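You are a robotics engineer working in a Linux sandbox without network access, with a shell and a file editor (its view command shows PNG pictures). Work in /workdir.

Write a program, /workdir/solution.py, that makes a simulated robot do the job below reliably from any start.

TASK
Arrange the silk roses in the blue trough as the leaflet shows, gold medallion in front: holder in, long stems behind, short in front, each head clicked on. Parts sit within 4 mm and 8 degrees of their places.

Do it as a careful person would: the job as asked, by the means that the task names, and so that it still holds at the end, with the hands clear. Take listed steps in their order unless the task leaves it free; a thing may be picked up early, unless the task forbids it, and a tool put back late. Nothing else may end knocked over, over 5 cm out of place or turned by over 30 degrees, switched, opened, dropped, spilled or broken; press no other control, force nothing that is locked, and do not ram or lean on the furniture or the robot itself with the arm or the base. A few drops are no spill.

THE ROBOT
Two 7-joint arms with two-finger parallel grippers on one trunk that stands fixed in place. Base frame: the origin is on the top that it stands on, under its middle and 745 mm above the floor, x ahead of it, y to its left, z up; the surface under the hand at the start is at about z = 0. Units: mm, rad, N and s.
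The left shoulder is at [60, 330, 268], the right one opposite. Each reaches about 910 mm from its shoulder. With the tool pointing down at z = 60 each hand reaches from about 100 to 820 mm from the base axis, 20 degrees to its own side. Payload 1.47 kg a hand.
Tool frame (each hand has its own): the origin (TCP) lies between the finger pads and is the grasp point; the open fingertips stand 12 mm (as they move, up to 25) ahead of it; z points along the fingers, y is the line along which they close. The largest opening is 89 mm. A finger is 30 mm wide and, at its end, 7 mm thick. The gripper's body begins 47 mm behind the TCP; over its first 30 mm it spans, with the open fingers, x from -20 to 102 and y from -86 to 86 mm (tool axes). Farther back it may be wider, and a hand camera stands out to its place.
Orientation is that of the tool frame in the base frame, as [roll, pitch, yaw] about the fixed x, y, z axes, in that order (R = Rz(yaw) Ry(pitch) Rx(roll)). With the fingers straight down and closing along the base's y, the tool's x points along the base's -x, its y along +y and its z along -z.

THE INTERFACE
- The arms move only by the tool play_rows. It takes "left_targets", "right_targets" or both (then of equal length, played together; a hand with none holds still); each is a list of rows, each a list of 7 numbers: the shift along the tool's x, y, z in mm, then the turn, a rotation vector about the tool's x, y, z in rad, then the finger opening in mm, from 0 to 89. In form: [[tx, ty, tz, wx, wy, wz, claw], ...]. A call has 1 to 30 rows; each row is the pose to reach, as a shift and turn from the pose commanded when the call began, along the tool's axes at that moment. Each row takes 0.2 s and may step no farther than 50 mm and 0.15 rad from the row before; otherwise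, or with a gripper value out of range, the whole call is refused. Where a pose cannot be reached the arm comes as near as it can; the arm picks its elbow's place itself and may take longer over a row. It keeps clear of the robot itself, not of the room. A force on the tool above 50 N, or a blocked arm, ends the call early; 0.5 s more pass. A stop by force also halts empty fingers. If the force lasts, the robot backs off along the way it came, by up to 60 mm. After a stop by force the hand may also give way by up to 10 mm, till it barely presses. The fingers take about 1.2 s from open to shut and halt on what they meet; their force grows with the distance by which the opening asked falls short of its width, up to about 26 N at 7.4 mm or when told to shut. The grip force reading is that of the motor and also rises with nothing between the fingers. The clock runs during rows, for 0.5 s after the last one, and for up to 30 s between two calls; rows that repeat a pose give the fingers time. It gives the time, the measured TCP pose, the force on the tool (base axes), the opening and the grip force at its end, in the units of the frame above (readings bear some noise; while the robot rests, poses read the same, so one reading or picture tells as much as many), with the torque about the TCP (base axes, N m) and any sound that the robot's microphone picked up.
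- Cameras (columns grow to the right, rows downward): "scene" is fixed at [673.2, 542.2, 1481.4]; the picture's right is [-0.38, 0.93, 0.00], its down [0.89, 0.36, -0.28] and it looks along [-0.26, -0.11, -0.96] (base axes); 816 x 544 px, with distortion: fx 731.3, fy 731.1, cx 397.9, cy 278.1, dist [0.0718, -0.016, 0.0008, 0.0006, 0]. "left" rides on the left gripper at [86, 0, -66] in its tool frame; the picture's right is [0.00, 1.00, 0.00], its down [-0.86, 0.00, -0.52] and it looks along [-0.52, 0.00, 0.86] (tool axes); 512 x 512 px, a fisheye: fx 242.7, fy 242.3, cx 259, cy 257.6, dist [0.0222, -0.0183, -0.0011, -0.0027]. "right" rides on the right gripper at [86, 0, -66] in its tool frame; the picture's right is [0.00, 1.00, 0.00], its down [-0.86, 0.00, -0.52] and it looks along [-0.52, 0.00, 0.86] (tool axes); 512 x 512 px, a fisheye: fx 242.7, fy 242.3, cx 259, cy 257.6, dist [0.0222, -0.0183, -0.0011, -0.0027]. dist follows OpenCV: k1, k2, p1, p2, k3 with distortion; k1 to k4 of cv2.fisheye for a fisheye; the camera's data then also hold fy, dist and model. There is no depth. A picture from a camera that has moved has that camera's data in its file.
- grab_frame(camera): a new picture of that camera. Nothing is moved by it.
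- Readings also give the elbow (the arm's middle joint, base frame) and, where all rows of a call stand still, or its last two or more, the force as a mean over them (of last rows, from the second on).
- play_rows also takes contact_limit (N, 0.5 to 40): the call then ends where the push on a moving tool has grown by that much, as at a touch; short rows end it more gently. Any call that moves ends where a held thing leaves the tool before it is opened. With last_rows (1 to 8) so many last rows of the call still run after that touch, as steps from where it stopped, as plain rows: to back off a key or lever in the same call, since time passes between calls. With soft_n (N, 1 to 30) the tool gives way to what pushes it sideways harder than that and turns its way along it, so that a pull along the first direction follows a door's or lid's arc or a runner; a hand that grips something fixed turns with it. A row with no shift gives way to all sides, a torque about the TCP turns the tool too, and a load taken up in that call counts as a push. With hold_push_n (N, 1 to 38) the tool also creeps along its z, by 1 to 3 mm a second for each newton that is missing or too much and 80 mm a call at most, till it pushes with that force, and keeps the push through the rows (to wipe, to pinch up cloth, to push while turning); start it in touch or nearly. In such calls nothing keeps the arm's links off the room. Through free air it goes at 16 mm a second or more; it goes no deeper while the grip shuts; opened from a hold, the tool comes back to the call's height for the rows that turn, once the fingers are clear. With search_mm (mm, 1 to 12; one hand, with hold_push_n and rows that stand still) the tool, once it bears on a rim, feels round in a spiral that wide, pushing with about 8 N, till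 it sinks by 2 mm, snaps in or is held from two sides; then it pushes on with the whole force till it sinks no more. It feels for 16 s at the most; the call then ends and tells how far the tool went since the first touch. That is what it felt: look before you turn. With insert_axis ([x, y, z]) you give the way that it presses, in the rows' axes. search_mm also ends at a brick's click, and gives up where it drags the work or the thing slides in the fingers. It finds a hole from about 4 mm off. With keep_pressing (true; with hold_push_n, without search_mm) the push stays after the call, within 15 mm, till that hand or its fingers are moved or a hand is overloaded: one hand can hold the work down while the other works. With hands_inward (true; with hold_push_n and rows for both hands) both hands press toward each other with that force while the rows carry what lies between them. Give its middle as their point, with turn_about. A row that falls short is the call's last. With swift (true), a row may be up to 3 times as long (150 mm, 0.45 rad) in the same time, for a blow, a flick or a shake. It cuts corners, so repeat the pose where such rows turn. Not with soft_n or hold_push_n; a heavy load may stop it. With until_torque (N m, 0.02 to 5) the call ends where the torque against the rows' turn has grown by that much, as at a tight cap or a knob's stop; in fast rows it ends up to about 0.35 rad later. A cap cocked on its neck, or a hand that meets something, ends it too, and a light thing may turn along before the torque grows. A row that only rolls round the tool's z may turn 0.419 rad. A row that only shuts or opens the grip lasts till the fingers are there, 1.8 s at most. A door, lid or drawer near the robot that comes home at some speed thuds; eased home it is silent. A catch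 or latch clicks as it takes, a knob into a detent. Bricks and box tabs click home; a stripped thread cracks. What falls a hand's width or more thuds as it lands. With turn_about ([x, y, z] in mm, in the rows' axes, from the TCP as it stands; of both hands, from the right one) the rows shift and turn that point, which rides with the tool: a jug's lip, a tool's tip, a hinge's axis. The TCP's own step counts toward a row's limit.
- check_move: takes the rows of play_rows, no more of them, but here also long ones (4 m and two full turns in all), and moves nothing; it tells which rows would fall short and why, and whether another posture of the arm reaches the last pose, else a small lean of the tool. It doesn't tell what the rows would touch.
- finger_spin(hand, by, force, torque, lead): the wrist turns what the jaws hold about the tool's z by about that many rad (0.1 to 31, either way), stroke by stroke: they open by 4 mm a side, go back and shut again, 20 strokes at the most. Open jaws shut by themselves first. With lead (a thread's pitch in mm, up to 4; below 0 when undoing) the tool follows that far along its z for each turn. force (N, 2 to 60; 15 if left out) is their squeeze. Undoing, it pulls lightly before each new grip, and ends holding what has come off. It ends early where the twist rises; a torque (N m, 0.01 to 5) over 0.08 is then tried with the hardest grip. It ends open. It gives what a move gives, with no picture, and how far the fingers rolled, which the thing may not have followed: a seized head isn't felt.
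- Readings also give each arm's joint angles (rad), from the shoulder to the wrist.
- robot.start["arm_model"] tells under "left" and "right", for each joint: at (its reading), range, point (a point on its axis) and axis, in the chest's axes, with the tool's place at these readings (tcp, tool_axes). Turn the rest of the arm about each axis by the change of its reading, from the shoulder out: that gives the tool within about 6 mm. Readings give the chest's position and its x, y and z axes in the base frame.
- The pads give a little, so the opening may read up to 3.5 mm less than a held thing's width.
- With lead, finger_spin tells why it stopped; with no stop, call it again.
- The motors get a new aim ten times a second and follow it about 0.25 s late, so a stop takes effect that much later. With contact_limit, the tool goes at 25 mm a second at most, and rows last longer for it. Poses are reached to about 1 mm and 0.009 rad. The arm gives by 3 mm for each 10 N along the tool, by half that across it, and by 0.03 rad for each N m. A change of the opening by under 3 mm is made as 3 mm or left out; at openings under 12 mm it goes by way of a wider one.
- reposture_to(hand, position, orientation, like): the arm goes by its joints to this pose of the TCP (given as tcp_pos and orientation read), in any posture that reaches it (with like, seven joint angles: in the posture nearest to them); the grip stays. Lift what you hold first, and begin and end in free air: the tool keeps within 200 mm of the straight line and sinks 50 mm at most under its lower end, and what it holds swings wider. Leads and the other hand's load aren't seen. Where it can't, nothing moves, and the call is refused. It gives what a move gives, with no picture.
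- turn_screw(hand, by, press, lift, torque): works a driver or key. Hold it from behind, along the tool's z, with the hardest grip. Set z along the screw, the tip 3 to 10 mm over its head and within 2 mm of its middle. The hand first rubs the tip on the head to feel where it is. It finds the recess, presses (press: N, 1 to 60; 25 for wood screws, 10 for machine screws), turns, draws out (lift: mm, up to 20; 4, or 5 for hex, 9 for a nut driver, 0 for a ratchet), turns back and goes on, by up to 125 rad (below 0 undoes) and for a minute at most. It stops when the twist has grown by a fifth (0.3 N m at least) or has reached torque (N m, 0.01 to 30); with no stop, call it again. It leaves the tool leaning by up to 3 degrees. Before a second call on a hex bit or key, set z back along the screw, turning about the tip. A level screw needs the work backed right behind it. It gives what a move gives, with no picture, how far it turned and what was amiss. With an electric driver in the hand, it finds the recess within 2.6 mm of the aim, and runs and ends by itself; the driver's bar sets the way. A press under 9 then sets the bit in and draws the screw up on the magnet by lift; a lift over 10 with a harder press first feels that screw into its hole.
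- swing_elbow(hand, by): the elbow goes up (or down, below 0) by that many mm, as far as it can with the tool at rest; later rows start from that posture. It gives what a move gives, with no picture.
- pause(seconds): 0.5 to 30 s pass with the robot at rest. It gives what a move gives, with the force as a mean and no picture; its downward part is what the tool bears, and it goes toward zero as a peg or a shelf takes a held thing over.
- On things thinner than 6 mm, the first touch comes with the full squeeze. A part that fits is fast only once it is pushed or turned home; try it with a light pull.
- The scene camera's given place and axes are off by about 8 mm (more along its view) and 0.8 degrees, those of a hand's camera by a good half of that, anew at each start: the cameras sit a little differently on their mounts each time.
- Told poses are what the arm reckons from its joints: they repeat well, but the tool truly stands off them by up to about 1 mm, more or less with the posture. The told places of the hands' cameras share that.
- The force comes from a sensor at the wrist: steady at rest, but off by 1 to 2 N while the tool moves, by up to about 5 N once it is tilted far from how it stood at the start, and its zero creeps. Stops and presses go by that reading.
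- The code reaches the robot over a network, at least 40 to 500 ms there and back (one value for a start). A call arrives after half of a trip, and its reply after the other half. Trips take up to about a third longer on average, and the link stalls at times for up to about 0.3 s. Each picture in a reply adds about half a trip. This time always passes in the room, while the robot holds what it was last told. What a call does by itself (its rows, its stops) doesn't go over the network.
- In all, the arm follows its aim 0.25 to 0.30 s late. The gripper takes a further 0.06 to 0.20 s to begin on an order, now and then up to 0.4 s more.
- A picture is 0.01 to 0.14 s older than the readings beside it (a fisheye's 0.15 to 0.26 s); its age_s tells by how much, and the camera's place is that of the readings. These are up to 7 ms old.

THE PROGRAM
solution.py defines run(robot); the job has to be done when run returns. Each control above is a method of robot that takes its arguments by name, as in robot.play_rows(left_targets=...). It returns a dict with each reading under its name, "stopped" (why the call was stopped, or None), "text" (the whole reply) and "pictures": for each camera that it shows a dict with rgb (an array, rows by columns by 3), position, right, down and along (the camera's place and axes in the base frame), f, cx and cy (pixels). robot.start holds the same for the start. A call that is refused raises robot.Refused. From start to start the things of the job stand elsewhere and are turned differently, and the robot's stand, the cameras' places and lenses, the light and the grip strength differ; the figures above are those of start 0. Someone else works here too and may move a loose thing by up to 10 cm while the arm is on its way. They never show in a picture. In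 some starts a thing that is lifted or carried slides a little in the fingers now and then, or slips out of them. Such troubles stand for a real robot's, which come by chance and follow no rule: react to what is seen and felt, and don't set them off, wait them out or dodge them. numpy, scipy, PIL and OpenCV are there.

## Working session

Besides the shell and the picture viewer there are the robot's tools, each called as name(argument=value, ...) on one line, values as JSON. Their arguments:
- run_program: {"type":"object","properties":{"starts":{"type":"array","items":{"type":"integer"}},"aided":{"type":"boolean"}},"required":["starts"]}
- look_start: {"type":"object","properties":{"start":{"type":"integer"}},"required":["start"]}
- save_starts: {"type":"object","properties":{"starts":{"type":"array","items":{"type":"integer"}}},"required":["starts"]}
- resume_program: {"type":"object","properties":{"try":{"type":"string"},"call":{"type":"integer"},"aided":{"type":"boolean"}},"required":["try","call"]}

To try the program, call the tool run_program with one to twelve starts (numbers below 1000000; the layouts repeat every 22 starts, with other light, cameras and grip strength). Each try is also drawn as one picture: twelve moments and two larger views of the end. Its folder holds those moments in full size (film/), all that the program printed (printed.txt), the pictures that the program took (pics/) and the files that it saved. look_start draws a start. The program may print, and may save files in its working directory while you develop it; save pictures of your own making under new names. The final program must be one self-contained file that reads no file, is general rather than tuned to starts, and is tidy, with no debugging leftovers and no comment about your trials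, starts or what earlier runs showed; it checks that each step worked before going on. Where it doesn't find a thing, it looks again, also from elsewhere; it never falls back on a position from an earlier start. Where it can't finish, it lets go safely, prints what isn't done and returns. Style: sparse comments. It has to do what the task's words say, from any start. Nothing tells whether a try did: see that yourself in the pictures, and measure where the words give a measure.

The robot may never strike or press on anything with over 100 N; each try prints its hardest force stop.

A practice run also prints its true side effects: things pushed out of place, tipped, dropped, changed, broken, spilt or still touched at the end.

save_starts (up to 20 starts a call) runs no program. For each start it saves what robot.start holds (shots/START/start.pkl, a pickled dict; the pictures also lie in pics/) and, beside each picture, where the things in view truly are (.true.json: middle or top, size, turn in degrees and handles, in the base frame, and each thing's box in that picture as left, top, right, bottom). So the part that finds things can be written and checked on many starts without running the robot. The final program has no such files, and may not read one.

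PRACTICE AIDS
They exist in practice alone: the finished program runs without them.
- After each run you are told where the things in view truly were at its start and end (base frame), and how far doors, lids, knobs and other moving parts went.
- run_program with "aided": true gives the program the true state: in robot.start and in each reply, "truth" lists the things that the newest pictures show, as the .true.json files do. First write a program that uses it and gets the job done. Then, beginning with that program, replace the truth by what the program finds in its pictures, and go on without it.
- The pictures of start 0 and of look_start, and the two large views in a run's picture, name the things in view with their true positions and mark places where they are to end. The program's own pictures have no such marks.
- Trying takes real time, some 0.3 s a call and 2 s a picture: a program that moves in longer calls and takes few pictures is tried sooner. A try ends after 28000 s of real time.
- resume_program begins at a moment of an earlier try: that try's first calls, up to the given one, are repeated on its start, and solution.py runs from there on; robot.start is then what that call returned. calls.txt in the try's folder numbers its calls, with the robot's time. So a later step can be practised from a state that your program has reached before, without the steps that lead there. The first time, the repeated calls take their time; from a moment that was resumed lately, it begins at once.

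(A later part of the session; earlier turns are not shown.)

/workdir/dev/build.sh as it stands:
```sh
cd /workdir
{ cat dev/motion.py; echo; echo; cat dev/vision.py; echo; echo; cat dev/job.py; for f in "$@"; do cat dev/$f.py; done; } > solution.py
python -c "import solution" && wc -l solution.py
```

run_program(starts=[671,680,660,669], aided=true)

```text
start 671: the program ran to its end; ended at 792 s after 466 calls; force stops 0; side effects: none; picture: runs/070_start671/film.png
truly, at the start (base frame, mm): blue flower trough middle [263.0, 199.0, 47.0], turned -61.0 degrees; green stem holder middle [418.0, 238.0, 43.0], turned 91.0 degrees; long rose stem middle [254.0, -95.0, 73.0], turned -179.0 degrees; long rose stem middle [253.0, -20.0, 73.0], turned -179.0 degrees; long rose stem middle [252.0, 55.0, 73.0], turned -179.0 degrees; short rose stem middle [384.0, -92.0, 56.0], turned -179.0 degrees; short rose stem middle [383.0, -17.0, 56.0], turned -179.0 degrees; short rose stem middle [382.0, 58.0, 56.0], turned -179.0 degrees; white silk rose middle [373.0, 495.0, 42.0], turned 91.0 degrees; red silk rose middle [255.0, 410.0, 42.0], turned 91.0 degrees; white silk rose middle [252.0, 574.0, 42.0], turned 91.0 degrees; pink silk rose middle [375.0, 413.0, 42.0], turned 91.0 degrees; yellow silk rose middle [372.0, 577.0, 42.0], turned 91.0 degrees; pink silk rose middle [253.0, 492.0, 42.0], turned 91.0 degrees; brown work board middle [318.0, 237.0, 16.0], turned 91.0 degrees
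truly, at the end (base frame, mm): blue flower trough middle [263.0, 199.0, 47.0], turned -61.0 degrees; green stem holder middle [262.0, 198.0, 70.0], turned 118.0 degrees; long rose stem middle [255.0, 269.0, 108.0], turned -63.0 degrees; long rose stem middle [319.0, 153.0, 108.0], turned -62.0 degrees; long rose stem middle [286.0, 211.0, 108.0], turned -63.0 degrees; short rose stem middle [206.0, 242.0, 91.0], turned -63.0 degrees; short rose stem middle [269.0, 127.0, 91.0], turned -62.0 degrees; short rose stem middle [238.0, 184.0, 91.0], turned -61.0 degrees; white silk rose middle [255.0, 269.0, 185.0], turned -61.0 degrees; red silk rose middle [286.0, 211.0, 185.0], turned -61.0 degrees; white silk rose middle [320.0, 154.0, 185.0], turned -59.0 degrees; pink silk rose middle [206.0, 242.0, 150.0], turned -61.0 degrees; yellow silk rose middle [238.0, 184.0, 150.0], turned -60.0 degrees; pink silk rose middle [269.0, 127.0, 150.0], turned -60.0 degrees; brown work board middle [318.0, 237.0, 16.0], turned 91.0 degrees

start 680: the program ran to its end; ended at 816 s after 509 calls; force stops 0; side effects: none; picture: runs/070_start680/film.png
truly, at the start (base frame, mm): blue flower trough middle [388.0, 239.0, 47.0], turned 46.0 degrees; green stem holder middle [492.0, 138.0, 43.0], turned 46.0 degrees; long rose stem middle [140.0, 21.0, 73.0], turned 136.0 degrees; long rose stem middle [192.0, 74.0, 73.0], turned 136.0 degrees; long rose stem middle [245.0, 128.0, 73.0], turned 136.0 degrees; short rose stem middle [233.0, -70.0, 56.0], turned 136.0 degrees; short rose stem middle [285.0, -17.0, 56.0], turned 136.0 degrees; short rose stem middle [338.0, 37.0, 56.0], turned 136.0 degrees; white silk rose middle [643.0, 349.0, 42.0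], turned 46.0 degrees; red silk rose middle [500.0, 375.0, 42.0], turned 46.0 degrees; white silk rose middle [615.0, 492.0, 42.0], turned 46.0 degrees; pink silk rose middle [586.0, 291.0, 42.0], turned 46.0 degrees; yellow silk rose middle [701.0, 408.0, 42.0], turned 46.0 degrees; pink silk rose middle [558.0, 433.0, 42.0], turned 46.0 degrees; rose leaflet middle [334.0, 631.0, 133.0], turned 56.0 degrees; brown work board middle [421.0, 208.0, 16.0], turned 46.0 degrees
truly, at the end (base frame, mm): blue flower trough middle [388.0, 239.0, 47.0], turned 46.0 degrees; green stem holder middle [387.0, 240.0, 70.0], turned 46.0 degrees; long rose stem middle [322.0, 213.0, 108.0], turned 45.0 degrees; long rose stem middle [413.0, 308.0, 108.0], turned 46.0 degrees; short rose stem middle [362.0, 173.0, 91.0], turned 46.0 degrees; short rose stem middle [453.0, 268.0, 91.0], turned 46.0 degrees; short rose stem middle [407.0, 222.0, 91.0], turned 49.0 degrees; white silk rose middle [322.0, 213.0, 185.0], turned 45.0 degrees; red silk rose middle [367.0, 261.0, 185.0], turned 44.0 degrees; white silk rose middle [413.0, 308.0, 185.0], turned 45.0 degrees; pink silk rose middle [362.0, 173.0, 150.0], turned 44.0 degrees; yellow silk rose middle [407.0, 222.0, 150.0], turned 45.0 degrees; pink silk rose middle [453.0, 268.0, 150.0], turned 45.0 degrees; brown work board middle [421.0, 208.0, 16.0], turned 46.0 degrees; rose leaflet middle [334.0, 631.0, 133.0], turned 56.0 degrees

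start 660: the program ran to its end; ended at 779 s after 472 calls; force stops 0; side effects: none; picture: runs/070_start660/film.png
truly, at the start (base frame, mm): blue flower trough middle [280.0, 357.0, 47.0], turned 123.0 degrees; green stem holder middle [439.0, 349.0, 43.0], turned 93.0 degrees; long rose stem middle [286.0, 11.0, 73.0], turned -177.0 degrees; long rose stem middle [282.0, 86.0, 73.0], turned -177.0 degrees; long rose stem middle [279.0, 161.0, 73.0], turned -177.0 degrees; short rose stem middle [416.0, 17.0, 56.0], turned -177.0 degrees; short rose stem middle [412.0, 92.0, 56.0], turned -177.0 degrees; short rose stem middle [408.0, 167.0, 56.0], turned -177.0 degrees; white silk rose middle [386.0, 604.0, 42.0], turned 93.0 degrees; red silk rose middle [270.0, 516.0, 42.0], turned 93.0 degrees; white silk rose middle [262.0, 679.0, 42.0], turned 93.0 degrees; pink silk rose middle [390.0, 522.0, 42.0], turned 93.0 degrees; yellow silk rose middle [382.0, 686.0, 42.0], turned 93.0 degrees; pink silk rose middle [266.0, 598.0, 42.0], turned 93.0 degrees; brown work board middle [339.0, 344.0, 16.0], turned 93.0 degrees
truly, at the end (base frame, mm): blue flower trough middle [280.0, 357.0, 47.0], turned 123.0 degrees; green stem holder middle [278.0, 358.0, 70.0], turned 123.0 degrees; long rose stem middle [291.0, 287.0, 108.0], turned 123.0 degrees; long rose stem middle [220.0, 398.0, 108.0], turned 124.0 degrees; long rose stem middle [255.0, 342.0, 108.0], turned 123.0 degrees; short rose stem middle [337.0, 318.0, 91.0], turned 123.0 degrees; short rose stem middle [266.0, 428.0, 91.0], turned 123.0 degrees; short rose stem middle [301.0, 373.0, 91.0], turned 123.0 degrees; white silk rose middle [291.0, 287.0, 185.0],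 turned 123.0 degrees; red silk rose middle [255.0, 342.0, 185.0], turned 123.0 degrees; white silk rose middle [220.0, 398.0, 185.0], turned 123.0 degrees; pink silk rose middle [337.0, 318.0, 150.0], turned 124.0 degrees; yellow silk rose middle [301.0, 373.0, 150.0], turned 124.0 degrees; pink silk rose middle [266.0, 428.0, 150.0], turned 123.0 degrees; brown work board middle [339.0, 344.0, 16.0], turned 93.0 degrees; rose leaflet middle [-14.0, 673.0, 133.0], turned 87.0 degrees

start 669: the program ran to its end; ended at 875 s after 519 calls; force stops 0; side effects: none; picture: runs/070_start669/film.png
truly, at the start (base frame, mm): blue flower trough middle [303.0, 331.0, 47.0], turned 87.0 degrees; green stem holder middle [448.0, 323.0, 43.0], turned 87.0 degrees; long rose stem middle [260.0, 3.0, 73.0], turned 177.0 degrees; long rose stem middle [264.0, 77.0, 73.0], turned 177.0 degrees; long rose stem middle [268.0, 152.0, 73.0], turned 177.0 degrees; short rose stem middle [370.0, -21.0, 56.0], turned -40.0 degrees; short rose stem middle [394.0, 70.0, 56.0], turned 177.0 degrees; short rose stem middle [396.0, 161.0, 56.0], turned 15.0 degrees; white silk rose middle [422.0, 582.0, 42.0], turned 87.0 degrees; red silk rose middle [298.0, 506.0, 42.0], turned 87.0 degrees; white silk rose middle [307.0, 670.0, 42.0], turned 87.0 degrees; pink silk rose middle [418.0, 500.0, 42.0], turned 87.0 degrees; yellow silk rose middle [427.0, 663.0, 42.0], turned 87.0 degrees; pink silk rose middle [302.0, 588.0, 42.0], turned 87.0 degrees; brown work board middle [348.0, 328.0, 16.0], turned 87.0 degrees
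truly, at the end (base frame, mm): blue flower trough middle [303.0, 331.0, 47.0], turned 87.0 degrees; green stem holder middle [304.0, 331.0, 70.0], turned 87.0 degrees; long rose stem middle [274.0, 266.0, 108.0], turned 86.0 degrees; long rose stem middle [279.0, 397.0, 108.0], turned 88.0 degrees; long rose stem middle [277.0, 333.0, 108.0], turned 87.0 degrees; short rose stem middle [330.0, 263.0, 91.0], turned 88.0 degrees; short rose stem middle [335.0, 395.0, 91.0], turned 87.0 degrees; short rose stem middle [332.0, 330.0, 91.0], turned 88.0 degrees; white silk rose middle [274.0, 266.0, 185.0], turned 85.0 degrees; red silk rose middle [277.0, 333.0, 185.0], turned 86.0 degrees; white silk rose middle [278.0, 398.0, 185.0], turned 85.0 degrees; pink silk rose middle [330.0, 263.0, 150.0], turned 86.0 degrees; yellow silk rose middle [332.0, 330.0, 150.0], turned 87.0 degrees; pink silk rose middle [335.0, 395.0, 150.0], turned 86.0 degrees; brown work board middle [348.0, 328.0, 16.0], turned 87.0 degrees
```

```bash
cd /workdir; cp dev/job.py dev/job_v5.bak; sh dev/build.sh dbg drop; cat dev/rec.sh
```

```text
1509 solution.py
# usage: rec.sh run from to
awk -v a=${2:-0} -v b=${3:-9999} '$1+0>=a && $1+0<=b' runs/$1/dbg.txt | grep -vE " look [0-9]+ " | grep -E "DROP|TROUBLE|study|grip_fallen|lay_down|stand_up|peck| take | X " | sed 's/\["stopped in row \([0-9]*\) (left hand): the force on the tool.*/STOP \1/; s/left hand out of reach, approached as far as the arm can/REACH/; s/  */ /g' | grep -v "fit best_fit" | cut -c1-160
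```

run_program(starts=[1004,1006,1009,3,42,1013,1017,1020], aided=true)

```text
start 1004: the program ran to its end; ended at 1561 s after 913 calls; force stops 0; side effects: none; picture: runs/071_start1004/film.png
truly, at the start (base frame, mm): blue flower trough middle [311.0, 327.0, 47.0], turned 91.0 degrees; green stem holder middle [456.0, 330.0, 43.0], turned 91.0 degrees; long rose stem middle [281.0, -21.0, 22.0], turned 55.0 degrees; long rose stem middle [291.0, 72.0, 73.0], turned -179.0 degrees; long rose stem middle [289.0, 147.0, 73.0], turned -179.0 degrees; short rose stem middle [422.0, -1.0, 56.0], turned -179.0 degrees; short rose stem middle [421.0, 74.0, 56.0], turned -179.0 degrees; short rose stem middle [419.0, 149.0, 56.0], turned -179.0 degrees; white silk rose middle [411.0, 586.0, 42.0], turned 91.0 degrees; red silk rose middle [292.0, 502.0, 42.0], turned 91.0 degrees; white silk rose middle [289.0, 666.0, 42.0], turned 91.0 degrees; pink silk rose middle [412.0, 504.0, 42.0], turned 91.0 degrees; yellow silk rose middle [409.0, 668.0, 42.0], turned 91.0 degrees; pink silk rose middle [291.0, 584.0, 42.0], turned 91.0 degrees; rose leaflet middle [9.0, 658.0, 133.0], turned 89.0 degrees; brown work board middle [356.0, 328.0, 16.0], turned 91.0 degrees
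truly, at the end (base frame, mm): blue flower trough middle [311.0, 327.0, 47.0], turned 91.0 degrees; green stem holder middle [310.0, 327.0, 70.0], turned 91.0 degrees; long rose stem middle [282.0, 260.0, 108.0], turned -88.0 degrees; long rose stem middle [281.0, 392.0, 108.0], turned 91.0 degrees; long rose stem middle [282.0, 327.0, 108.0], turned 93.0 degrees; short rose stem middle [337.0, 393.0, 91.0], turned 92.0 degrees; short rose stem middle [338.0, 262.0, 91.0], turned 92.0 degrees; short rose stem middle [338.0, 327.0, 91.0], turned 91.0 degrees; white silk rose middle [411.0, 586.0, 42.0], turned 91.0 degrees; red silk rose middle [292.0, 502.0, 42.0], turned 91.0 degrees; white silk rose middle [289.0, 666.0, 42.0], turned 91.0 degrees; pink silk rose middle [412.0, 504.0, 42.0], turned 91.0 degrees; yellow silk rose middle [409.0, 668.0, 42.0], turned 91.0 degrees; pink silk rose middle [291.0, 584.0, 42.0], turned 91.0 degrees; brown work board middle [356.0, 328.0, 16.0], turned 91.0 degrees
long stem: it slipped out of the fingers (long)
long stem: it slipped out of the fingers (long)
long stem: the stem isn't where it was
short stem: it slipped out of the fingers (short)
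short stem: the stem doesn't go into its hole

start 1006: the program ran to its end; ended at 2747 s after 1470 calls; force stops 0; side effects: none; picture: runs/071_start1006/film.png
truly, at the start (base frame, mm): blue flower trough middle [300.0, 312.0, 47.0], turned 90.0 degrees; green stem holder middle [445.0, 312.0, 43.0], turned 90.0 degrees; long rose stem middle [276.0, -19.0, 73.0], turned -180.0 degrees; long rose stem middle [276.0, 56.0, 73.0], turned -180.0 degrees; long rose stem middle [275.0, 131.0, 73.0], turned -180.0 degrees; short rose stem middle [471.0, -80.0, 11.0], turned 58.0 degrees; short rose stem middle [406.0, 57.0, 56.0], turned -180.0 degrees; short rose stem middle [405.0, 132.0, 56.0], turned -180.0 degrees; white silk rose middle [404.0, 569.0, 42.0], turned 90.0 degrees; red silk rose middle [284.0, 486.0, 42.0], turned 90.0 degrees; white silk rose middle [283.0, 650.0, 42.0], turned 90.0 degrees; pink silk rose middle [404.0, 487.0, 42.0], turned 90.0 degrees; yellow silk rose middle [403.0, 651.0, 42.0], turned 90.0 degrees; pink silk rose middle [284.0, 568.0, 42.0], turned 90.0 degrees; brown work board middle [345.0, 312.0, 16.0], turned 90.0 degrees
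truly, at the end (base frame, mm): blue flower trough middle [300.0, 312.0, 47.0], turned 90.0 degrees; green stem holder middle [298.0, 310.0, 70.0], turned 90.0 degrees; long rose stem middle [270.0, 244.0, 108.0], turned 89.0 degrees; long rose stem middle [270.0, 377.0, 108.0], turned 91.0 degrees; long rose stem middle [270.0, 310.0, 108.0], turned 90.0 degrees; short rose stem middle [325.0, 245.0, 91.0], turned 90.0 degrees; short rose stem middle [326.0, 311.0, 91.0], turned 90.0 degrees; short rose stem middle [325.0, 377.0, 91.0], turned 91.0 degrees; white silk rose middle [404.0, 569.0, 42.0], turned 90.0 degrees; red silk rose middle [284.0, 486.0, 42.0], turned 90.0 degrees; white silk rose middle [283.0, 650.0, 42.0], turned 90.0 degrees; pink silk rose middle [404.0, 487.0, 42.0], turned 90.0 degrees; yellow silk rose middle [403.0, 651.0, 42.0], turned 90.0 degrees; pink silk rose middle [284.0, 568.0, 42.0], turned 90.0 degrees; brown work board middle [345.0, 312.0, 16.0], turned 90.0 degrees
long stem: it slipped out of the fingers (long)
short stem: it slipped out of the fingers (short)
short stem: the stem doesn't go into its hole
short stem: the stem doesn't go into its hole

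start 1009: the program ran to its end; ended at 1039 s after 537 calls; force stops 0; side effects: none; picture: runs/071_start1009/film.png
truly, at the start (base frame, mm): blue flower trough middle [349.0, 191.0, 47.0], turned 87.0 degrees; green stem holder middle [494.0, 183.0, 43.0], turned 87.0 degrees; long rose stem middle [307.0, -137.0, 73.0], turned 177.0 degrees; long rose stem middle [311.0, -63.0, 73.0], turned 177.0 degrees; long rose stem middle [315.0, 12.0, 73.0], turned 177.0 degrees; short rose stem middle [437.0, -144.0, 56.0], turned 177.0 degrees; short rose stem middle [441.0, -69.0, 56.0], turned 177.0 degrees; short rose stem middle [445.0, 6.0, 56.0], turned 177.0 degrees; white silk rose middle [467.0, 442.0, 42.0], turned 87.0 degrees; red silk rose middle [343.0, 366.0, 42.0], turned 87.0 degrees; white silk rose middle [352.0, 530.0, 42.0], turned 87.0 degrees; pink silk rose middle [463.0, 360.0, 42.0], turned 87.0 degrees; yellow silk rose middle [472.0, 524.0, 42.0], turned 87.0 degrees; pink silk rose middle [348.0, 448.0, 42.0], turned 87.0 degrees; rose leaflet middle [79.0, 608.0, 133.0], turned 84.0 degrees
truly, at the end (base frame, mm): blue flower trough middle [349.0, 191.0, 47.0], turned 87.0 degrees; green stem holder middle [349.0, 191.0, 70.0], turned 87.0 degrees; long rose stem middle [325.0, 258.0, 108.0], turned 87.0 degrees; long rose stem middle [317.0, 127.0, 108.0], turned 88.0 degrees; long rose stem middle [320.0, 193.0, 108.0], turned 87.0 degrees; short rose stem middle [380.0, 254.0, 91.0], turned -94.0 degrees; short rose stem middle [377.0, 189.0, 91.0], turned 87.0 degrees; short rose stem middle [373.0, 123.0, 91.0], turned -93.0 degrees; white silk rose middle [467.0, 442.0, 42.0], turned 87.0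 degrees; red silk rose middle [343.0, 366.0, 42.0], turned 87.0 degrees; white silk rose middle [352.0, 530.0, 42.0], turned 87.0 degrees; pink silk rose middle [463.0, 360.0, 42.0], turned 87.0 degrees; yellow silk rose middle [472.0, 524.0, 42.0], turned 87.0 degrees; pink silk rose middle [348.0, 448.0, 42.0], turned 87.0 degrees; brown work board middle [394.0, 188.0, 16.0], turned 87.0 degrees
long stem: it slipped out of the fingers (long)
short stem: it slipped out of the fingers (short)
short stem: it slipped out of the fingers (short)

start 3: the program ran to its end; ended at 1816 s after 1029 calls; force stops 0; side effects: none; picture: runs/071_start3/film.png
truly, at the start (base frame, mm): blue flower trough middle [307.0, 272.0, 47.0], turned 89.0 degrees; green stem holder middle [452.0, 270.0, 43.0], turned 89.0 degrees; long rose stem middle [278.0, -58.0, 73.0], turned 179.0 degrees; long rose stem middle [279.0, 17.0, 73.0], turned 179.0 degrees; long rose stem middle [280.0, 92.0, 73.0], turned 179.0 degrees; short rose stem middle [408.0, -59.0, 56.0], turned 179.0 degrees; short rose stem middle [409.0, 16.0, 56.0], turned 179.0 degrees; short rose stem middle [410.0, 91.0, 56.0], turned 179.0 degrees; white silk rose middle [414.0, 528.0, 42.0], turned 89.0 degrees; red silk rose middle [293.0, 447.0, 42.0], turned 89.0 degrees; white silk rose middle [295.0, 611.0, 42.0], turned 89.0 degrees; pink silk rose middle [413.0, 446.0, 42.0], turned 89.0 degrees; yellow silk rose middle [415.0, 610.0, 42.0], turned 89.0 degrees; pink silk rose middle [294.0, 529.0, 42.0], turned 89.0 degrees; brown work board middle [352.0, 271.0, 16.0], turned 89.0 degrees; rose leaflet middle [11.0, 619.0, 133.0], turned 72.0 degrees
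truly, at the end (base frame, mm): blue flower trough middle [307.0, 272.0, 47.0], turned 89.0 degrees; green stem holder middle [305.0, 271.0, 70.0], turned 89.0 degrees; long rose stem middle [276.0, 206.0, 108.0], turned 89.0 degrees; long rose stem middle [278.0, 337.0, 108.0], turned 89.0 degrees; long rose stem middle [277.0, 272.0, 108.0], turned 89.0 degrees; short rose stem middle [334.0, 337.0, 91.0], turned 89.0 degrees; short rose stem middle [333.0, 270.0, 91.0], turned 89.0 degrees; short rose stem middle [332.0, 205.0, 91.0], turned 89.0 degrees; white silk rose middle [414.0, 528.0, 42.0], turned 89.0 degrees; red silk rose middle [293.0, 447.0, 42.0], turned 89.0 degrees; white silk rose middle [295.0, 611.0, 42.0], turned 89.0 degrees; pink silk rose middle [413.0, 446.0, 42.0], turned 89.0 degrees; yellow silk rose middle [415.0, 610.0, 42.0], turned 89.0 degrees; pink silk rose middle [294.0, 529.0, 42.0], turned 89.0 degrees; brown work board middle [352.0, 271.0, 16.0], turned 89.0 degrees
long stem: it slipped out of the fingers (long)
long stem: it slipped out of the fingers (long)
short stem: it slipped out of the fingers (short)
short stem: the stem doesn't go into its hole

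start 42: the program ran to its end; ended at 956 s after 471 calls; force stops 0; side effects: none; picture: runs/071_start42/film.png
truly, at the start (base frame, mm): blue flower trough middle [388.0, 239.0, 47.0], turned 46.0 degrees; green stem holder middle [492.0, 138.0, 43.0], turned 46.0 degrees; long rose stem middle [140.0, 21.0, 73.0], turned 136.0 degrees; long rose stem middle [192.0, 74.0, 73.0], turned 136.0 degrees; long rose stem middle [245.0, 128.0, 73.0], turned 136.0 degrees; short rose stem middle [233.0, -70.0, 56.0], turned 136.0 degrees; short rose stem middle [285.0, -17.0, 56.0], turned 136.0 degrees; short rose stem middle [338.0, 37.0, 56.0], turned 136.0 degrees; white silk rose middle [643.0, 349.0, 42.0], turned 46.0 degrees; red silk rose middle [500.0, 375.0, 42.0], turned 46.0 degrees; white silk rose middle [615.0, 492.0, 42.0], turned 46.0 degrees; pink silk rose middle [586.0, 291.0, 42.0], turned 46.0 degrees; yellow silk rose middle [701.0, 408.0, 42.0], turned 46.0 degrees; pink silk rose middle [558.0, 433.0, 42.0], turned 46.0 degrees; rose leaflet middle [334.0, 631.0, 133.0], turned 56.0 degrees; brown work board middle [421.0, 208.0, 16.0], turned 46.0 degrees
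truly, at the end (base frame, mm): blue flower trough middle [388.0, 239.0, 47.0], turned 46.0 degrees; green stem holder middle [387.0, 239.0, 70.0], turned 45.0 degrees; long rose stem middle [320.0, 212.0, 108.0], turned -135.0 degrees; long rose stem middle [413.0, 305.0, 108.0], turned 45.0 degrees; long rose stem middle [366.0, 259.0, 108.0], turned 45.0 degrees; short rose stem middle [360.0, 173.0, 91.0], turned 45.0 degrees; short rose stem middle [453.0, 266.0, 91.0], turned 47.0 degrees; short rose stem middle [407.0, 219.0, 91.0], turned 45.0 degrees; white silk rose middle [643.0, 349.0, 42.0], turned 46.0 degrees; red silk rose middle [500.0, 375.0, 42.0], turned 46.0 degrees; white silk rose middle [615.0, 492.0, 42.0], turned 46.0 degrees; pink silk rose middle [586.0, 291.0, 42.0], turned 46.0 degrees; yellow silk rose middle [701.0, 408.0, 42.0], turned 46.0 degrees; pink silk rose middle [558.0, 433.0, 42.0], turned 46.0 degrees; brown work board middle [421.0, 208.0, 16.0], turned 46.0 degrees
long stem: it slipped out of the fingers (long)
short stem: it slipped out of the fingers (short)
short stem: it slipped out of the fingers (short)

start 1013: the program ran to its end; ended at 737 s after 450 calls; force stops 0; side effects: none; picture: runs/071_start1013/film.png
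truly, at the start (base frame, mm): blue flower trough middle [306.0, 272.0, 47.0], turned 88.0 degrees; green stem holder middle [434.0, 297.0, 43.0], turned -93.0 degrees; long rose stem middle [267.0, -57.0, 73.0], turned 178.0 degrees; long rose stem middle [270.0, 18.0, 73.0], turned 178.0 degrees; long rose stem middle [273.0, 93.0, 73.0], turned 178.0 degrees; short rose stem middle [397.0, -62.0, 56.0], turned 178.0 degrees; short rose stem middle [400.0, 13.0, 56.0], turned 178.0 degrees; short rose stem middle [403.0, 88.0, 56.0], turned 178.0 degrees; white silk rose middle [421.0, 524.0, 42.0], turned 88.0 degrees; red silk rose middle [298.0, 447.0, 42.0], turned 88.0 degrees; white silk rose middle [305.0, 611.0, 42.0], turned 88.0 degrees; pink silk rose middle [418.0, 442.0, 42.0], turned 88.0 degrees; yellow silk rose middle [425.0, 606.0, 42.0], turned 88.0 degrees; pink silk rose middle [301.0, 529.0, 42.0], turned 88.0 degrees; brown work board middle [350.0, 270.0, 16.0], turned 88.0 degrees
truly, at the end (base frame, mm): blue flower trough middle [306.0, 272.0, 47.0], turned 88.0 degrees; green stem holder middle [305.0, 271.0, 70.0], turned -93.0 degrees; long rose stem middle [282.0, 339.0, 108.0], turned 87.0 degrees; long rose stem middle [277.0, 273.0, 108.0], turned 86.0 degrees; long rose stem middle [273.0, 207.0, 108.0], turned 87.0 degrees; short rose stem middle [338.0, 335.0, 91.0], turned 85.0 degrees; short rose stem middle [329.0, 204.0, 91.0], turned -92.0 degrees; short rose stem middle [333.0, 270.0, 91.0], turned 86.0 degrees; white silk rose middle [421.0, 524.0, 42.0], turned 88.0 degrees; red silk rose middle [298.0, 447.0, 42.0], turned 88.0 degrees; white silk rose middle [305.0, 611.0, 42.0], turned 88.0 degrees; pink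 silk rose middle [418.0, 442.0, 42.0], turned 88.0 degrees; yellow silk rose middle [425.0, 606.0, 42.0], turned 88.0 degrees; pink silk rose middle [301.0, 529.0, 42.0], turned 88.0 degrees; brown work board middle [350.0, 270.0, 16.0], turned 88.0 degrees
long stem: it slipped out of the fingers (long)
short stem: it slipped out of the fingers (short)

start 1017: the program ran to its end; ended at 2085 s after 1235 calls; force stops 0; side effects: none; picture: runs/071_start1017/film.png
truly, at the start (base frame, mm): blue flower trough middle [303.0, 328.0, 47.0], turned 86.0 degrees; green stem holder middle [448.0, 319.0, 43.0], turned 86.0 degrees; long rose stem middle [257.0, 0.0, 73.0], turned 176.0 degrees; long rose stem middle [261.0, 75.0, 73.0], turned 176.0 degrees; long rose stem middle [266.0, 150.0, 73.0], turned 176.0 degrees; short rose stem middle [386.0, -8.0, 56.0], turned 176.0 degrees; short rose stem middle [391.0, 67.0, 56.0], turned 176.0 degrees; short rose stem middle [396.0, 142.0, 56.0], turned 176.0 degrees; white silk rose middle [425.0, 578.0, 42.0], turned 86.0 degrees; red silk rose middle [299.0, 504.0, 42.0], turned 86.0 degrees; white silk rose middle [310.0, 667.0, 42.0], turned 86.0 degrees; pink silk rose middle [419.0, 496.0, 42.0], turned 86.0 degrees; yellow silk rose middle [430.0, 660.0, 42.0], turned 86.0 degrees; pink silk rose middle [305.0, 586.0, 42.0], turned 86.0 degrees; brown work board middle [348.0, 325.0, 16.0], turned 86.0 degrees; rose leaflet middle [-4.0, 623.0, 133.0], turned 104.0 degrees
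truly, at the end (base frame, mm): blue flower trough middle [303.0, 328.0, 47.0], turned 86.0 degrees; green stem holder middle [301.0, 329.0, 70.0], turned 86.0 degrees; long rose stem middle [277.0, 396.0, 108.0], turned 87.0 degrees; long rose stem middle [268.0, 265.0, 108.0], turned -97.0 degrees; long rose stem middle [273.0, 330.0, 108.0], turned -96.0 degrees; short rose stem middle [324.0, 262.0, 91.0], turned 90.0 degrees; short rose stem middle [333.0, 393.0, 91.0], turned 87.0 degrees; short rose stem middle [329.0, 327.0, 91.0], turned 87.0 degrees; white silk rose middle [425.0, 578.0, 42.0], turned 86.0 degrees; red silk rose middle [299.0, 504.0, 42.0], turned 86.0 degrees; white silk rose middle [310.0, 667.0, 42.0], turned 86.0 degrees; pink silk rose middle [419.0, 496.0, 42.0], turned 86.0 degrees; yellow silk rose middle [430.0, 660.0, 42.0], turned 86.0 degrees; pink silk rose middle [305.0, 586.0, 42.0], turned 86.0 degrees; brown work board middle [348.0, 325.0, 16.0], turned 86.0 degrees
long stem: it slipped out of the fingers (long)
long stem: it slipped out of the fingers (long)
short stem: it slipped out of the fingers (short)
short stem: the stem doesn't go into its hole
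short stem: the stem doesn't go into its hole

start 1020: the program ran to its end; ended at 1639 s after 714 calls; force stops 0; side effects: none; picture: runs/071_start1020/film.png
truly, at the start (base frame, mm): blue flower trough middle [307.0, 278.0, 47.0], turned 90.0 degrees; green stem holder middle [452.0, 278.0, 43.0], turned 90.0 degrees; long rose stem middle [283.0, -52.0, 73.0], turned -180.0 degrees; long rose stem middle [283.0, 23.0, 73.0], turned -180.0 degrees; long rose stem middle [283.0, 98.0, 73.0], turned -180.0 degrees; short rose stem middle [413.0, -52.0, 56.0], turned -180.0 degrees; short rose stem middle [413.0, 23.0, 56.0], turned -180.0 degrees; short rose stem middle [413.0, 98.0, 56.0], turned -180.0 degrees; white silk rose middle [411.0, 535.0, 42.0], turned 90.0 degrees; red silk rose middle [291.0, 453.0, 42.0], turned 90.0 degrees; white silk rose middle [291.0, 617.0, 42.0], turned 90.0 degrees; pink silk rose middle [411.0, 453.0, 42.0], turned 90.0 degrees; yellow silk rose middle [411.0, 617.0, 42.0], turned 90.0 degrees; pink silk rose middle [291.0, 535.0, 42.0], turned 90.0 degrees; brown work board middle [352.0, 278.0, 16.0], turned 90.0 degrees
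truly, at the end (base frame, mm): blue flower trough middle [307.0, 278.0, 47.0], turned 90.0 degrees; green stem holder middle [305.0, 278.0, 70.0], turned 90.0 degrees; long rose stem middle [277.0, 344.0, 108.0], turned 89.0 degrees; long rose stem middle [276.0, 277.0, 108.0], turned 89.0 degrees; long rose stem middle [203.0, 326.0, 14.0], turned 33.0 degrees; short rose stem middle [333.0, 343.0, 91.0], turned 90.0 degrees; short rose stem middle [334.0, 277.0, 91.0], turned 90.0 degrees; short rose stem middle [333.0, 212.0, 91.0], turned 91.0 degrees; white silk rose middle [411.0, 535.0, 42.0], turned 90.0 degrees; red silk rose middle [291.0, 453.0, 42.0], turned 90.0 degrees; white silk rose middle [291.0, 617.0, 42.0], turned 90.0 degrees; pink silk rose middle [411.0, 453.0, 42.0], turned 90.0 degrees; yellow silk rose middle [411.0, 617.0, 42.0], turned 90.0 degrees; pink silk rose middle [291.0, 535.0, 42.0], turned 90.0 degrees; brown work board middle [352.0, 278.0, 16.0], turned 90.0 degrees
long stem: it slipped out of the fingers (long)
long stem: the fingers don't get down beside the stem
long stem: the hand touched something
long stem: the hand touched something
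long stem: the hand touched something
long stem: the fingers don't get down beside the stem
long stem: the fingers don't get down beside the stem
short stem: it slipped out of the fingers (short)
long stem: the fingers don't get down beside the stem
long stem: the hand touched something
long stem: the fingers don't get down beside the stem
long stem: the fingers don't get down beside the stem
not done: long stem in place 1
not done: white head in place 1
```

```bash
cd /workdir; cat > dev/y3.py <<'E'
import glob,re,sys
for d in sorted(glob.glob(f'runs/{sys.argv[1]}*/dbg.txt')):
    L=[re.sub(r'\s+',' ',x) for x in open(d)]
    for i,l in enumerate(L):
        if ' gauge ' in l and ' look ' not in l and 'fit' not in l:
            tk=[x for x in L[:i] if ' take ' in x][-1]
            n=0;res='?';z=[]
            for x in L[i+1:]:
                if ' aim ' in x: n+=1
                if ' peck ' in x: res=x.split()[-1];break
                if 'TROUBLE' in x: res='T';break
            print(d[14:-8],l.split()[0],tk.split()[2],tk[tk.find('['):tk.find(']')+1],'->',l[l.find('['):].replace('yaw','y'),n,res)
E
python dev/y3.py 071
```

```text
1004 473.0 long [47.67 -0. 91.44] -> [52.2 1.31 80.1 ] err [ 5.51 -1.25 5.24] y 3.7 tilt 7.0/7  6 True
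1004 876.0 short [43.32 -0. 84.63] -> [45.08 -0.12 82.41] err [2.75 0.09 0.25] y 0.1 tilt 1.7/0  8 False
1004 930.8 short [43.32 -0. 84.63] -> [45.14 0.5 81.9 ] err [ 3.26 -0.28 -0.06] y -0.0 tilt 2.2/4  20 False
1004 1046.8 short [43.32 -0. 84.63] -> [43.96 0.53 83.03] err [ 2.96 -0.71 -0.29] y -0.2 tilt 3.2/5  38 False
1004 1493.5 short [44.39 -0. 84.4 ] -> [43. 1.53 84.03] err [1.89 0.47 0.83] y 178.8 tilt 2.2/1  1 True
1006 769.2 short [43.85 0. 84.23] -> [44.76 -1.26 78.85] err [3.88 0.26 1.11] y 0.1 tilt 2.9/1  8 False
1006 837.9 short [43.85 0. 84.23] -> [43.33 -0.95 80.39] err [3.25 0.48 0.5 ] y 0.2 tilt 2.5/4  20 False
1006 983.9 short [43.85 0. 84.23] -> [42.85 -0.36 80.59] err [2.89 0. 1.71] y -0.0 tilt 1.5/4  38 False
1006 1497.1 short [44.52 0. 83.6 ] -> [45.48 -0.87 76.51] err [3.83 0.25 3.01] y -0.8 tilt 3.7/1  8 False
1006 1564.5 short [44.52 0. 83.6 ] -> [43.83 -0.98 78.41] err [3.75 0.22 2.35] y -0.9 tilt 2.0/3  20 False
1006 1714.0 short [44.52 0. 83.6 ] -> [41.92 -0.53 80.37] err [2.87 0.17 1.78] y -0.6 tilt 2.6/3  4 True
1006 1957.5 short [43.29 -0. 84.63] -> [44.85 -1.01 79.72] err [3.1 0.26 0.46] y 0.2 tilt 3.2/1  8 False
1006 2022.6 short [43.29 -0. 84.63] -> [44.15 -0.32 79.42] err [ 3.1 -0.28 0.94] y -0.1 tilt 2.4/5  20 False
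1006 2178.3 short [43.29 -0. 84.63] -> [44.21 -0.26 78.71] err [3.8 0.51 1.04] y 0.1 tilt 1.1/4  38 False
1006 2574.9 short [44.13 -0. 84.42] -> [46.67 -1.7 79. ] err [4.33 0.15 1.04] y -0.4 tilt 3.9/2  8 False
1006 2639.3 short [44.13 -0. 84.42] -> [44.7 -1.15 79.33] err [3.88 0.42 1.32] y -0.6 tilt 3.0/4  4 True
1009 472.6 long [49.02 0. 91.74] -> [44.5 0.42 93.01] err [ 2.01 1.27 -0.65] y 179.2 tilt 3.3/0  3 True
1009 773.6 short [38.6 -0. 88.46] -> [36.86 -3.42 84.17] err [ 2.7 -0.79 1.4 ] y -179.4 tilt 4.1/2  1 True
1009 973.5 short [44.33 -0. 84.37] -> [41.53 -1.33 82.7 ] err [ 2.85 0.42 -0.25] y -0.4 tilt 1.2/1  1 True
1013 671.5 short [43.03 -0. 84.77] -> [42.47 -0.88 81.76] err [ 2.43 -0.02 0.39] y -0.7 tilt 0.7/0  1 True
1017 372.0 long [47.26 0. 91.45] -> [44.29 -1.13 89.08] err [2.35 0.14 1.59] y 1.4 tilt 0.7/0  1 True
1017 684.0 long [47.68 -0. 92.11] -> [44.91 -2.1 90.11] err [ 1.56 -0.11 0.46] y 3.2 tilt 1.6/1  1 True
1017 950.5 short [43.47 -0. 85.31] -> [44.54 -0.69 81.02] err [ 3.82 -0.21 0.44] y 0.1 tilt 2.4/1  8 False
1017 1008.0 short [43.47 -0. 85.31] -> [44.49 -0.57 79.79] err [ 3.48 -0.32 0.92] y 0.2 tilt 1.6/5  20 False
1017 1124.9 short [43.47 -0. 85.31] -> [43.32 -0.5 80.25] err [3.84 0.06 0.73] y 0.4 tilt 2.3/5  38 False
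1017 1481.8 short [44.09 -0. 84.12] -> [44.74 -0.85 78.06] err [ 4.04 -0.19 1.29] y 1.2 tilt 3.0/0  8 False
1017 1540.5 short [44.09 -0. 84.12] -> [46.33 -0.42 78.02] err [ 4.56 -0.31 0.48] y 1.2 tilt 0.3/4  20 False
1017 1664.0 short [44.09 -0. 84.12] -> [45.81 -0.09 77.67] err [4.94 0.22 1.1 ] y 1.0 tilt 1.5/5  38 False
1017 2011.1 short [44.09 0. 83.67] -> [42.18 1.15 81.98] err [2.37 0.67 1.84] y 177.1 tilt 2.8/1  2 True
1020 1195.6 short [44.29 -0. 84.55] -> [42.62 -0.4 81.28] err [ 1.98 -0.57 2.21] y -0.6 tilt 1.0/1  1 True
3 587.1 long [47.22 0. 93.12] -> [43.94 0.28 92.19] err [1.07 0.36 0.63] y 5.2 tilt 1.4/0  1 True
3 980.0 short [43.78 0. 85.15] -> [43.7 0.35 82.24] err [2.62 0.29 0.42] y -2.1 tilt 0.9/1  8 False
3 1039.8 short [43.78 0. 85.15] -> [43.96 0.54 81.02] err [2.97 0.15 0.64] y -1.9 tilt 1.2/4  20 False
3 1173.0 short [43.78 0. 85.15] -> [42.56 0.36 82.15] err [ 2.76 -0.25 0.45] y -5.8 tilt 2.8/6  38 False
3 1537.7 short [43.49 -0. 84.64] -> [43.85 -0.38 81.01] err [ 3.24 -0.4 1.53] y 4.3 tilt 1.7/1  8 False
3 1597.3 short [43.49 -0. 84.64] -> [42.54 -0.77 81.27] err [ 2.69 -0.02 1.38] y 5.2 tilt 2.4/5  20 False
3 1727.4 short [43.49 -0. 84.64] -> [37.03 -0.79 86.3 ] err [ 0.69 -0.21 0.56] y 5.3 tilt 5.9/7  1 True
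42 516.6 long [48. -0. 91.89] -> [44.12 -1.34 91.49] err [ 0.19 -1.23 0.85] y 8.5 tilt 2.1/1  1 True
```

```bash
cd /workdir; sh dev/rec.sh 071_start1020 200 900 | grep -v "study long\|study short" | cut -c1-140 | head -40
```

```text
 213.6 take long [ -0.69 0. 119.04] gap 8.1
 236.0 X [279.3 277.2 163. ] [-0.4 0.6 0.7] STOP 8
 238.5 peck True
 258.5 take long [ -0.55 -0. 119.35] gap 8.1
 279.2 X [276.8 343.7 163.4] [-0.7 0.4 0.9] STOP 8
 281.7 peck True
 323.1 study_fallen long [202.46 327.79 15.29] -56 lean 91 share 0.92 err [-0.54 1.79 1.29] yaw 0.3 tilt 90.8/91
 344.2 X [177.1 365.2 57.9] [-0.1 -0.2 0.3] ["REACH: row 3 (row 3: the arm would meet the robot's body; short by 4.0 mm and 0.0 rad)"]
 344.2 TROUBLE the fingers don't get down beside the stem
 346.4 X [177. 365. 216.6] [ 0. -0.1 0.1] ["REACH: row 7 (row 7: the arm would meet the robot's body; short by 11.0 mm and 0.0 rad)"]
 347.3 X [177. 364.9 216.5] [-0.1 -0.2 0.1] ["REACH: row 1 (row 1: the arm would meet the robot's body; short by 19.0 mm and 0.0 rad)"]
 348.3 X [177. 364.9 216.5] [-0.2 0. 0.3] ["REACH: row 1 (row 1: the arm would meet the robot's body; short by 19.0 mm and 0.0 rad)"]
 415.1 study_fallen long [202.61 327.76 15.2 ] -56 lean 91 share 0.92 err [-0.39 1.76 1.2 ] yaw 0.2 tilt 91.0/91
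 428.4 X [169.3 377.5 174.5] [ 0. -0.1 0. ] ["REACH: row 8 (row 8: the arm would meet the robot's body; short by 13.0 mm and 0.0 rad)"]
 428.4 TROUBLE the hand touched something
 513.6 study_fallen long [202.5 327.81 15.55] -56 lean 91 share 0.93 err [-0.5 1.81 1.55] yaw 0.4 tilt 90.6/91
 530.6 X [177.7 365.6 123.1] [ 0.1 -0.2 0.1] ["REACH: row 11 (row 11: the arm would meet the robot's body; short by 4.0 mm and 0.0 rad)"]
 530.6 TROUBLE the hand touched something
 596.5 study_fallen long [202.47 327.89 15.28] -56 lean 90 share 0.93 err [-0.53 1.89 1.28] yaw 0.4 tilt 90.5/91
 613.6 X [176.7 365.2 124.6] [ 0.2 -0.2 -0.3] ["REACH: row 11 (row 11: the arm would meet the robot's body; short by 5.0 mm and 0.0 rad)"]
 613.6 TROUBLE the hand touched something
 698.0 study_fallen long [202.52 327.67 15.52] -56 lean 90 share 0.93 err [-0.48 1.67 1.52] yaw 0.5 tilt 90.5/91
 719.2 X [224.8 281.9 43.7] [ 0.2 0.2 -0.7] STOP 7
 719.2 TROUBLE the fingers don't get down beside the stem
 786.8 study_fallen long [202.54 327.74 15.46] -56 lean 91 share 0.92 err [-0.46 1.74 1.46] yaw 0.4 tilt 90.5/91
 810.0 X [177.9 365.2 57.4] [ 0.3 0.5 -0.5] ["REACH: row 3 (row 3: the arm would meet the robot's body; short by 4.0 mm and 0.0 rad)"]
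 810.0 TROUBLE the fingers don't get down beside the stem
 878.2 take short [-0.09 0. 91.93] gap 8.1
 883.5 DROP 2 short f 0.49 [374.7 186.9 271.8]
 889.2 TROUBLE it slipped out of the fingers (short)
```

```bash
cd /workdir; awk '$2>322 && $2<346' runs/071_start1020/calls.txt; grep -rn "check_move" dev/*.py | head -3; cat > solution.py <<'E'
def run(robot):
    print(robot.start['left_tcp_pos'], robot.start['left_orientation'])
    for d in (20, 230):
        r = robot.check_move(left_targets=[[0, 0, d, 0, 0, 0, 16]])
        print({k: v for k, v in r.items() if k != 'pictures'})
E
```

```text
178 323.1 s play_rows
179 323.4 s grab_frame
180 327.8 s play_rows
181 331.2 s reposture_to
182 339.4 s play_rows
183 342.8 s play_rows
184 344.2 s play_rows
```

resume_program(try="071_start1020", call=181)

```text
start 1020: the program ran to its end; ended at 329 s after 2 calls; force stops 0; side effects: none; picture: runs/072_start1020/film.png
truly, at the start (base frame, mm): blue flower trough middle [307.0, 278.0, 47.0], turned 90.0 degrees; green stem holder middle [452.0, 278.0, 43.0], turned 90.0 degrees; long rose stem middle [283.0, -52.0, 73.0], turned -180.0 degrees; long rose stem middle [283.0, 23.0, 73.0], turned -180.0 degrees; long rose stem middle [283.0, 98.0, 73.0], turned -180.0 degrees; short rose stem middle [413.0, -52.0, 56.0], turned -180.0 degrees; short rose stem middle [413.0, 23.0, 56.0], turned -180.0 degrees; short rose stem middle [413.0, 98.0, 56.0], turned -180.0 degrees; white silk rose middle [411.0, 535.0, 42.0], turned 90.0 degrees; red silk rose middle [291.0, 453.0, 42.0], turned 90.0 degrees; white silk rose middle [291.0, 617.0, 42.0], turned 90.0 degrees; pink silk rose middle [411.0, 453.0, 42.0], turned 90.0 degrees;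 yellow silk rose middle [411.0, 617.0, 42.0], turned 90.0 degrees; pink silk rose middle [291.0, 535.0, 42.0], turned 90.0 degrees; brown work board middle [352.0, 278.0, 16.0], turned 90.0 degrees
truly, at the end (base frame, mm): blue flower trough middle [307.0, 278.0, 47.0], turned 90.0 degrees; green stem holder middle [305.0, 277.0, 70.0], turned 90.0 degrees; long rose stem middle [278.0, 343.0, 108.0], turned 89.0 degrees; long rose stem middle [277.0, 278.0, 108.0], turned 89.0 degrees; long rose stem middle [250.0, 136.0, 18.0], turned 67.0 degrees; short rose stem middle [413.0, -52.0, 56.0], turned -180.0 degrees; short rose stem middle [413.0, 23.0, 56.0], turned -180.0 degrees; short rose stem middle [413.0, 98.0, 56.0], turned -180.0 degrees; white silk rose middle [411.0, 535.0, 42.0], turned 90.0 degrees; red silk rose middle [291.0, 453.0, 42.0], turned 90.0 degrees; white silk rose middle [291.0, 617.0, 42.0], turned 90.0 degrees; pink silk rose middle [411.0, 453.0, 42.0], turned 90.0 degrees; yellow silk rose middle [411.0, 617.0, 42.0], turned 90.0 degrees; pink silk rose middle [291.0, 535.0, 42.0], turned 90.0 degrees; brown work board middle [352.0, 278.0, 16.0], turned 90.0 degrees; rose leaflet middle [23.0, 669.0, 133.0], turned 82.0 degrees
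[176.9, 365.2, 274.6] [3.137, -0.347, 2.161]
{'stopped': None, 'text': 'every row is in reach', 'every row is in reach': ''}
{'stopped': None, 'text': "left hand would fall short: row 1 (row 1: the arm would meet the robot's body; short by 181.0 mm and 0.0 rad; no clear posture reaches the last pose from here; it does with the tool turned by [-0.14, 0.209, 0.087] rad about the base axes)", 'left hand would fall short': "row 1 (row 1: the arm would meet the robot's body; short by 181.0 mm and 0.0 rad; no clear posture reaches the last pose from here; it does with the tool turned by [-0.14, 0.209, 0.087] rad about the base axes)"}
```

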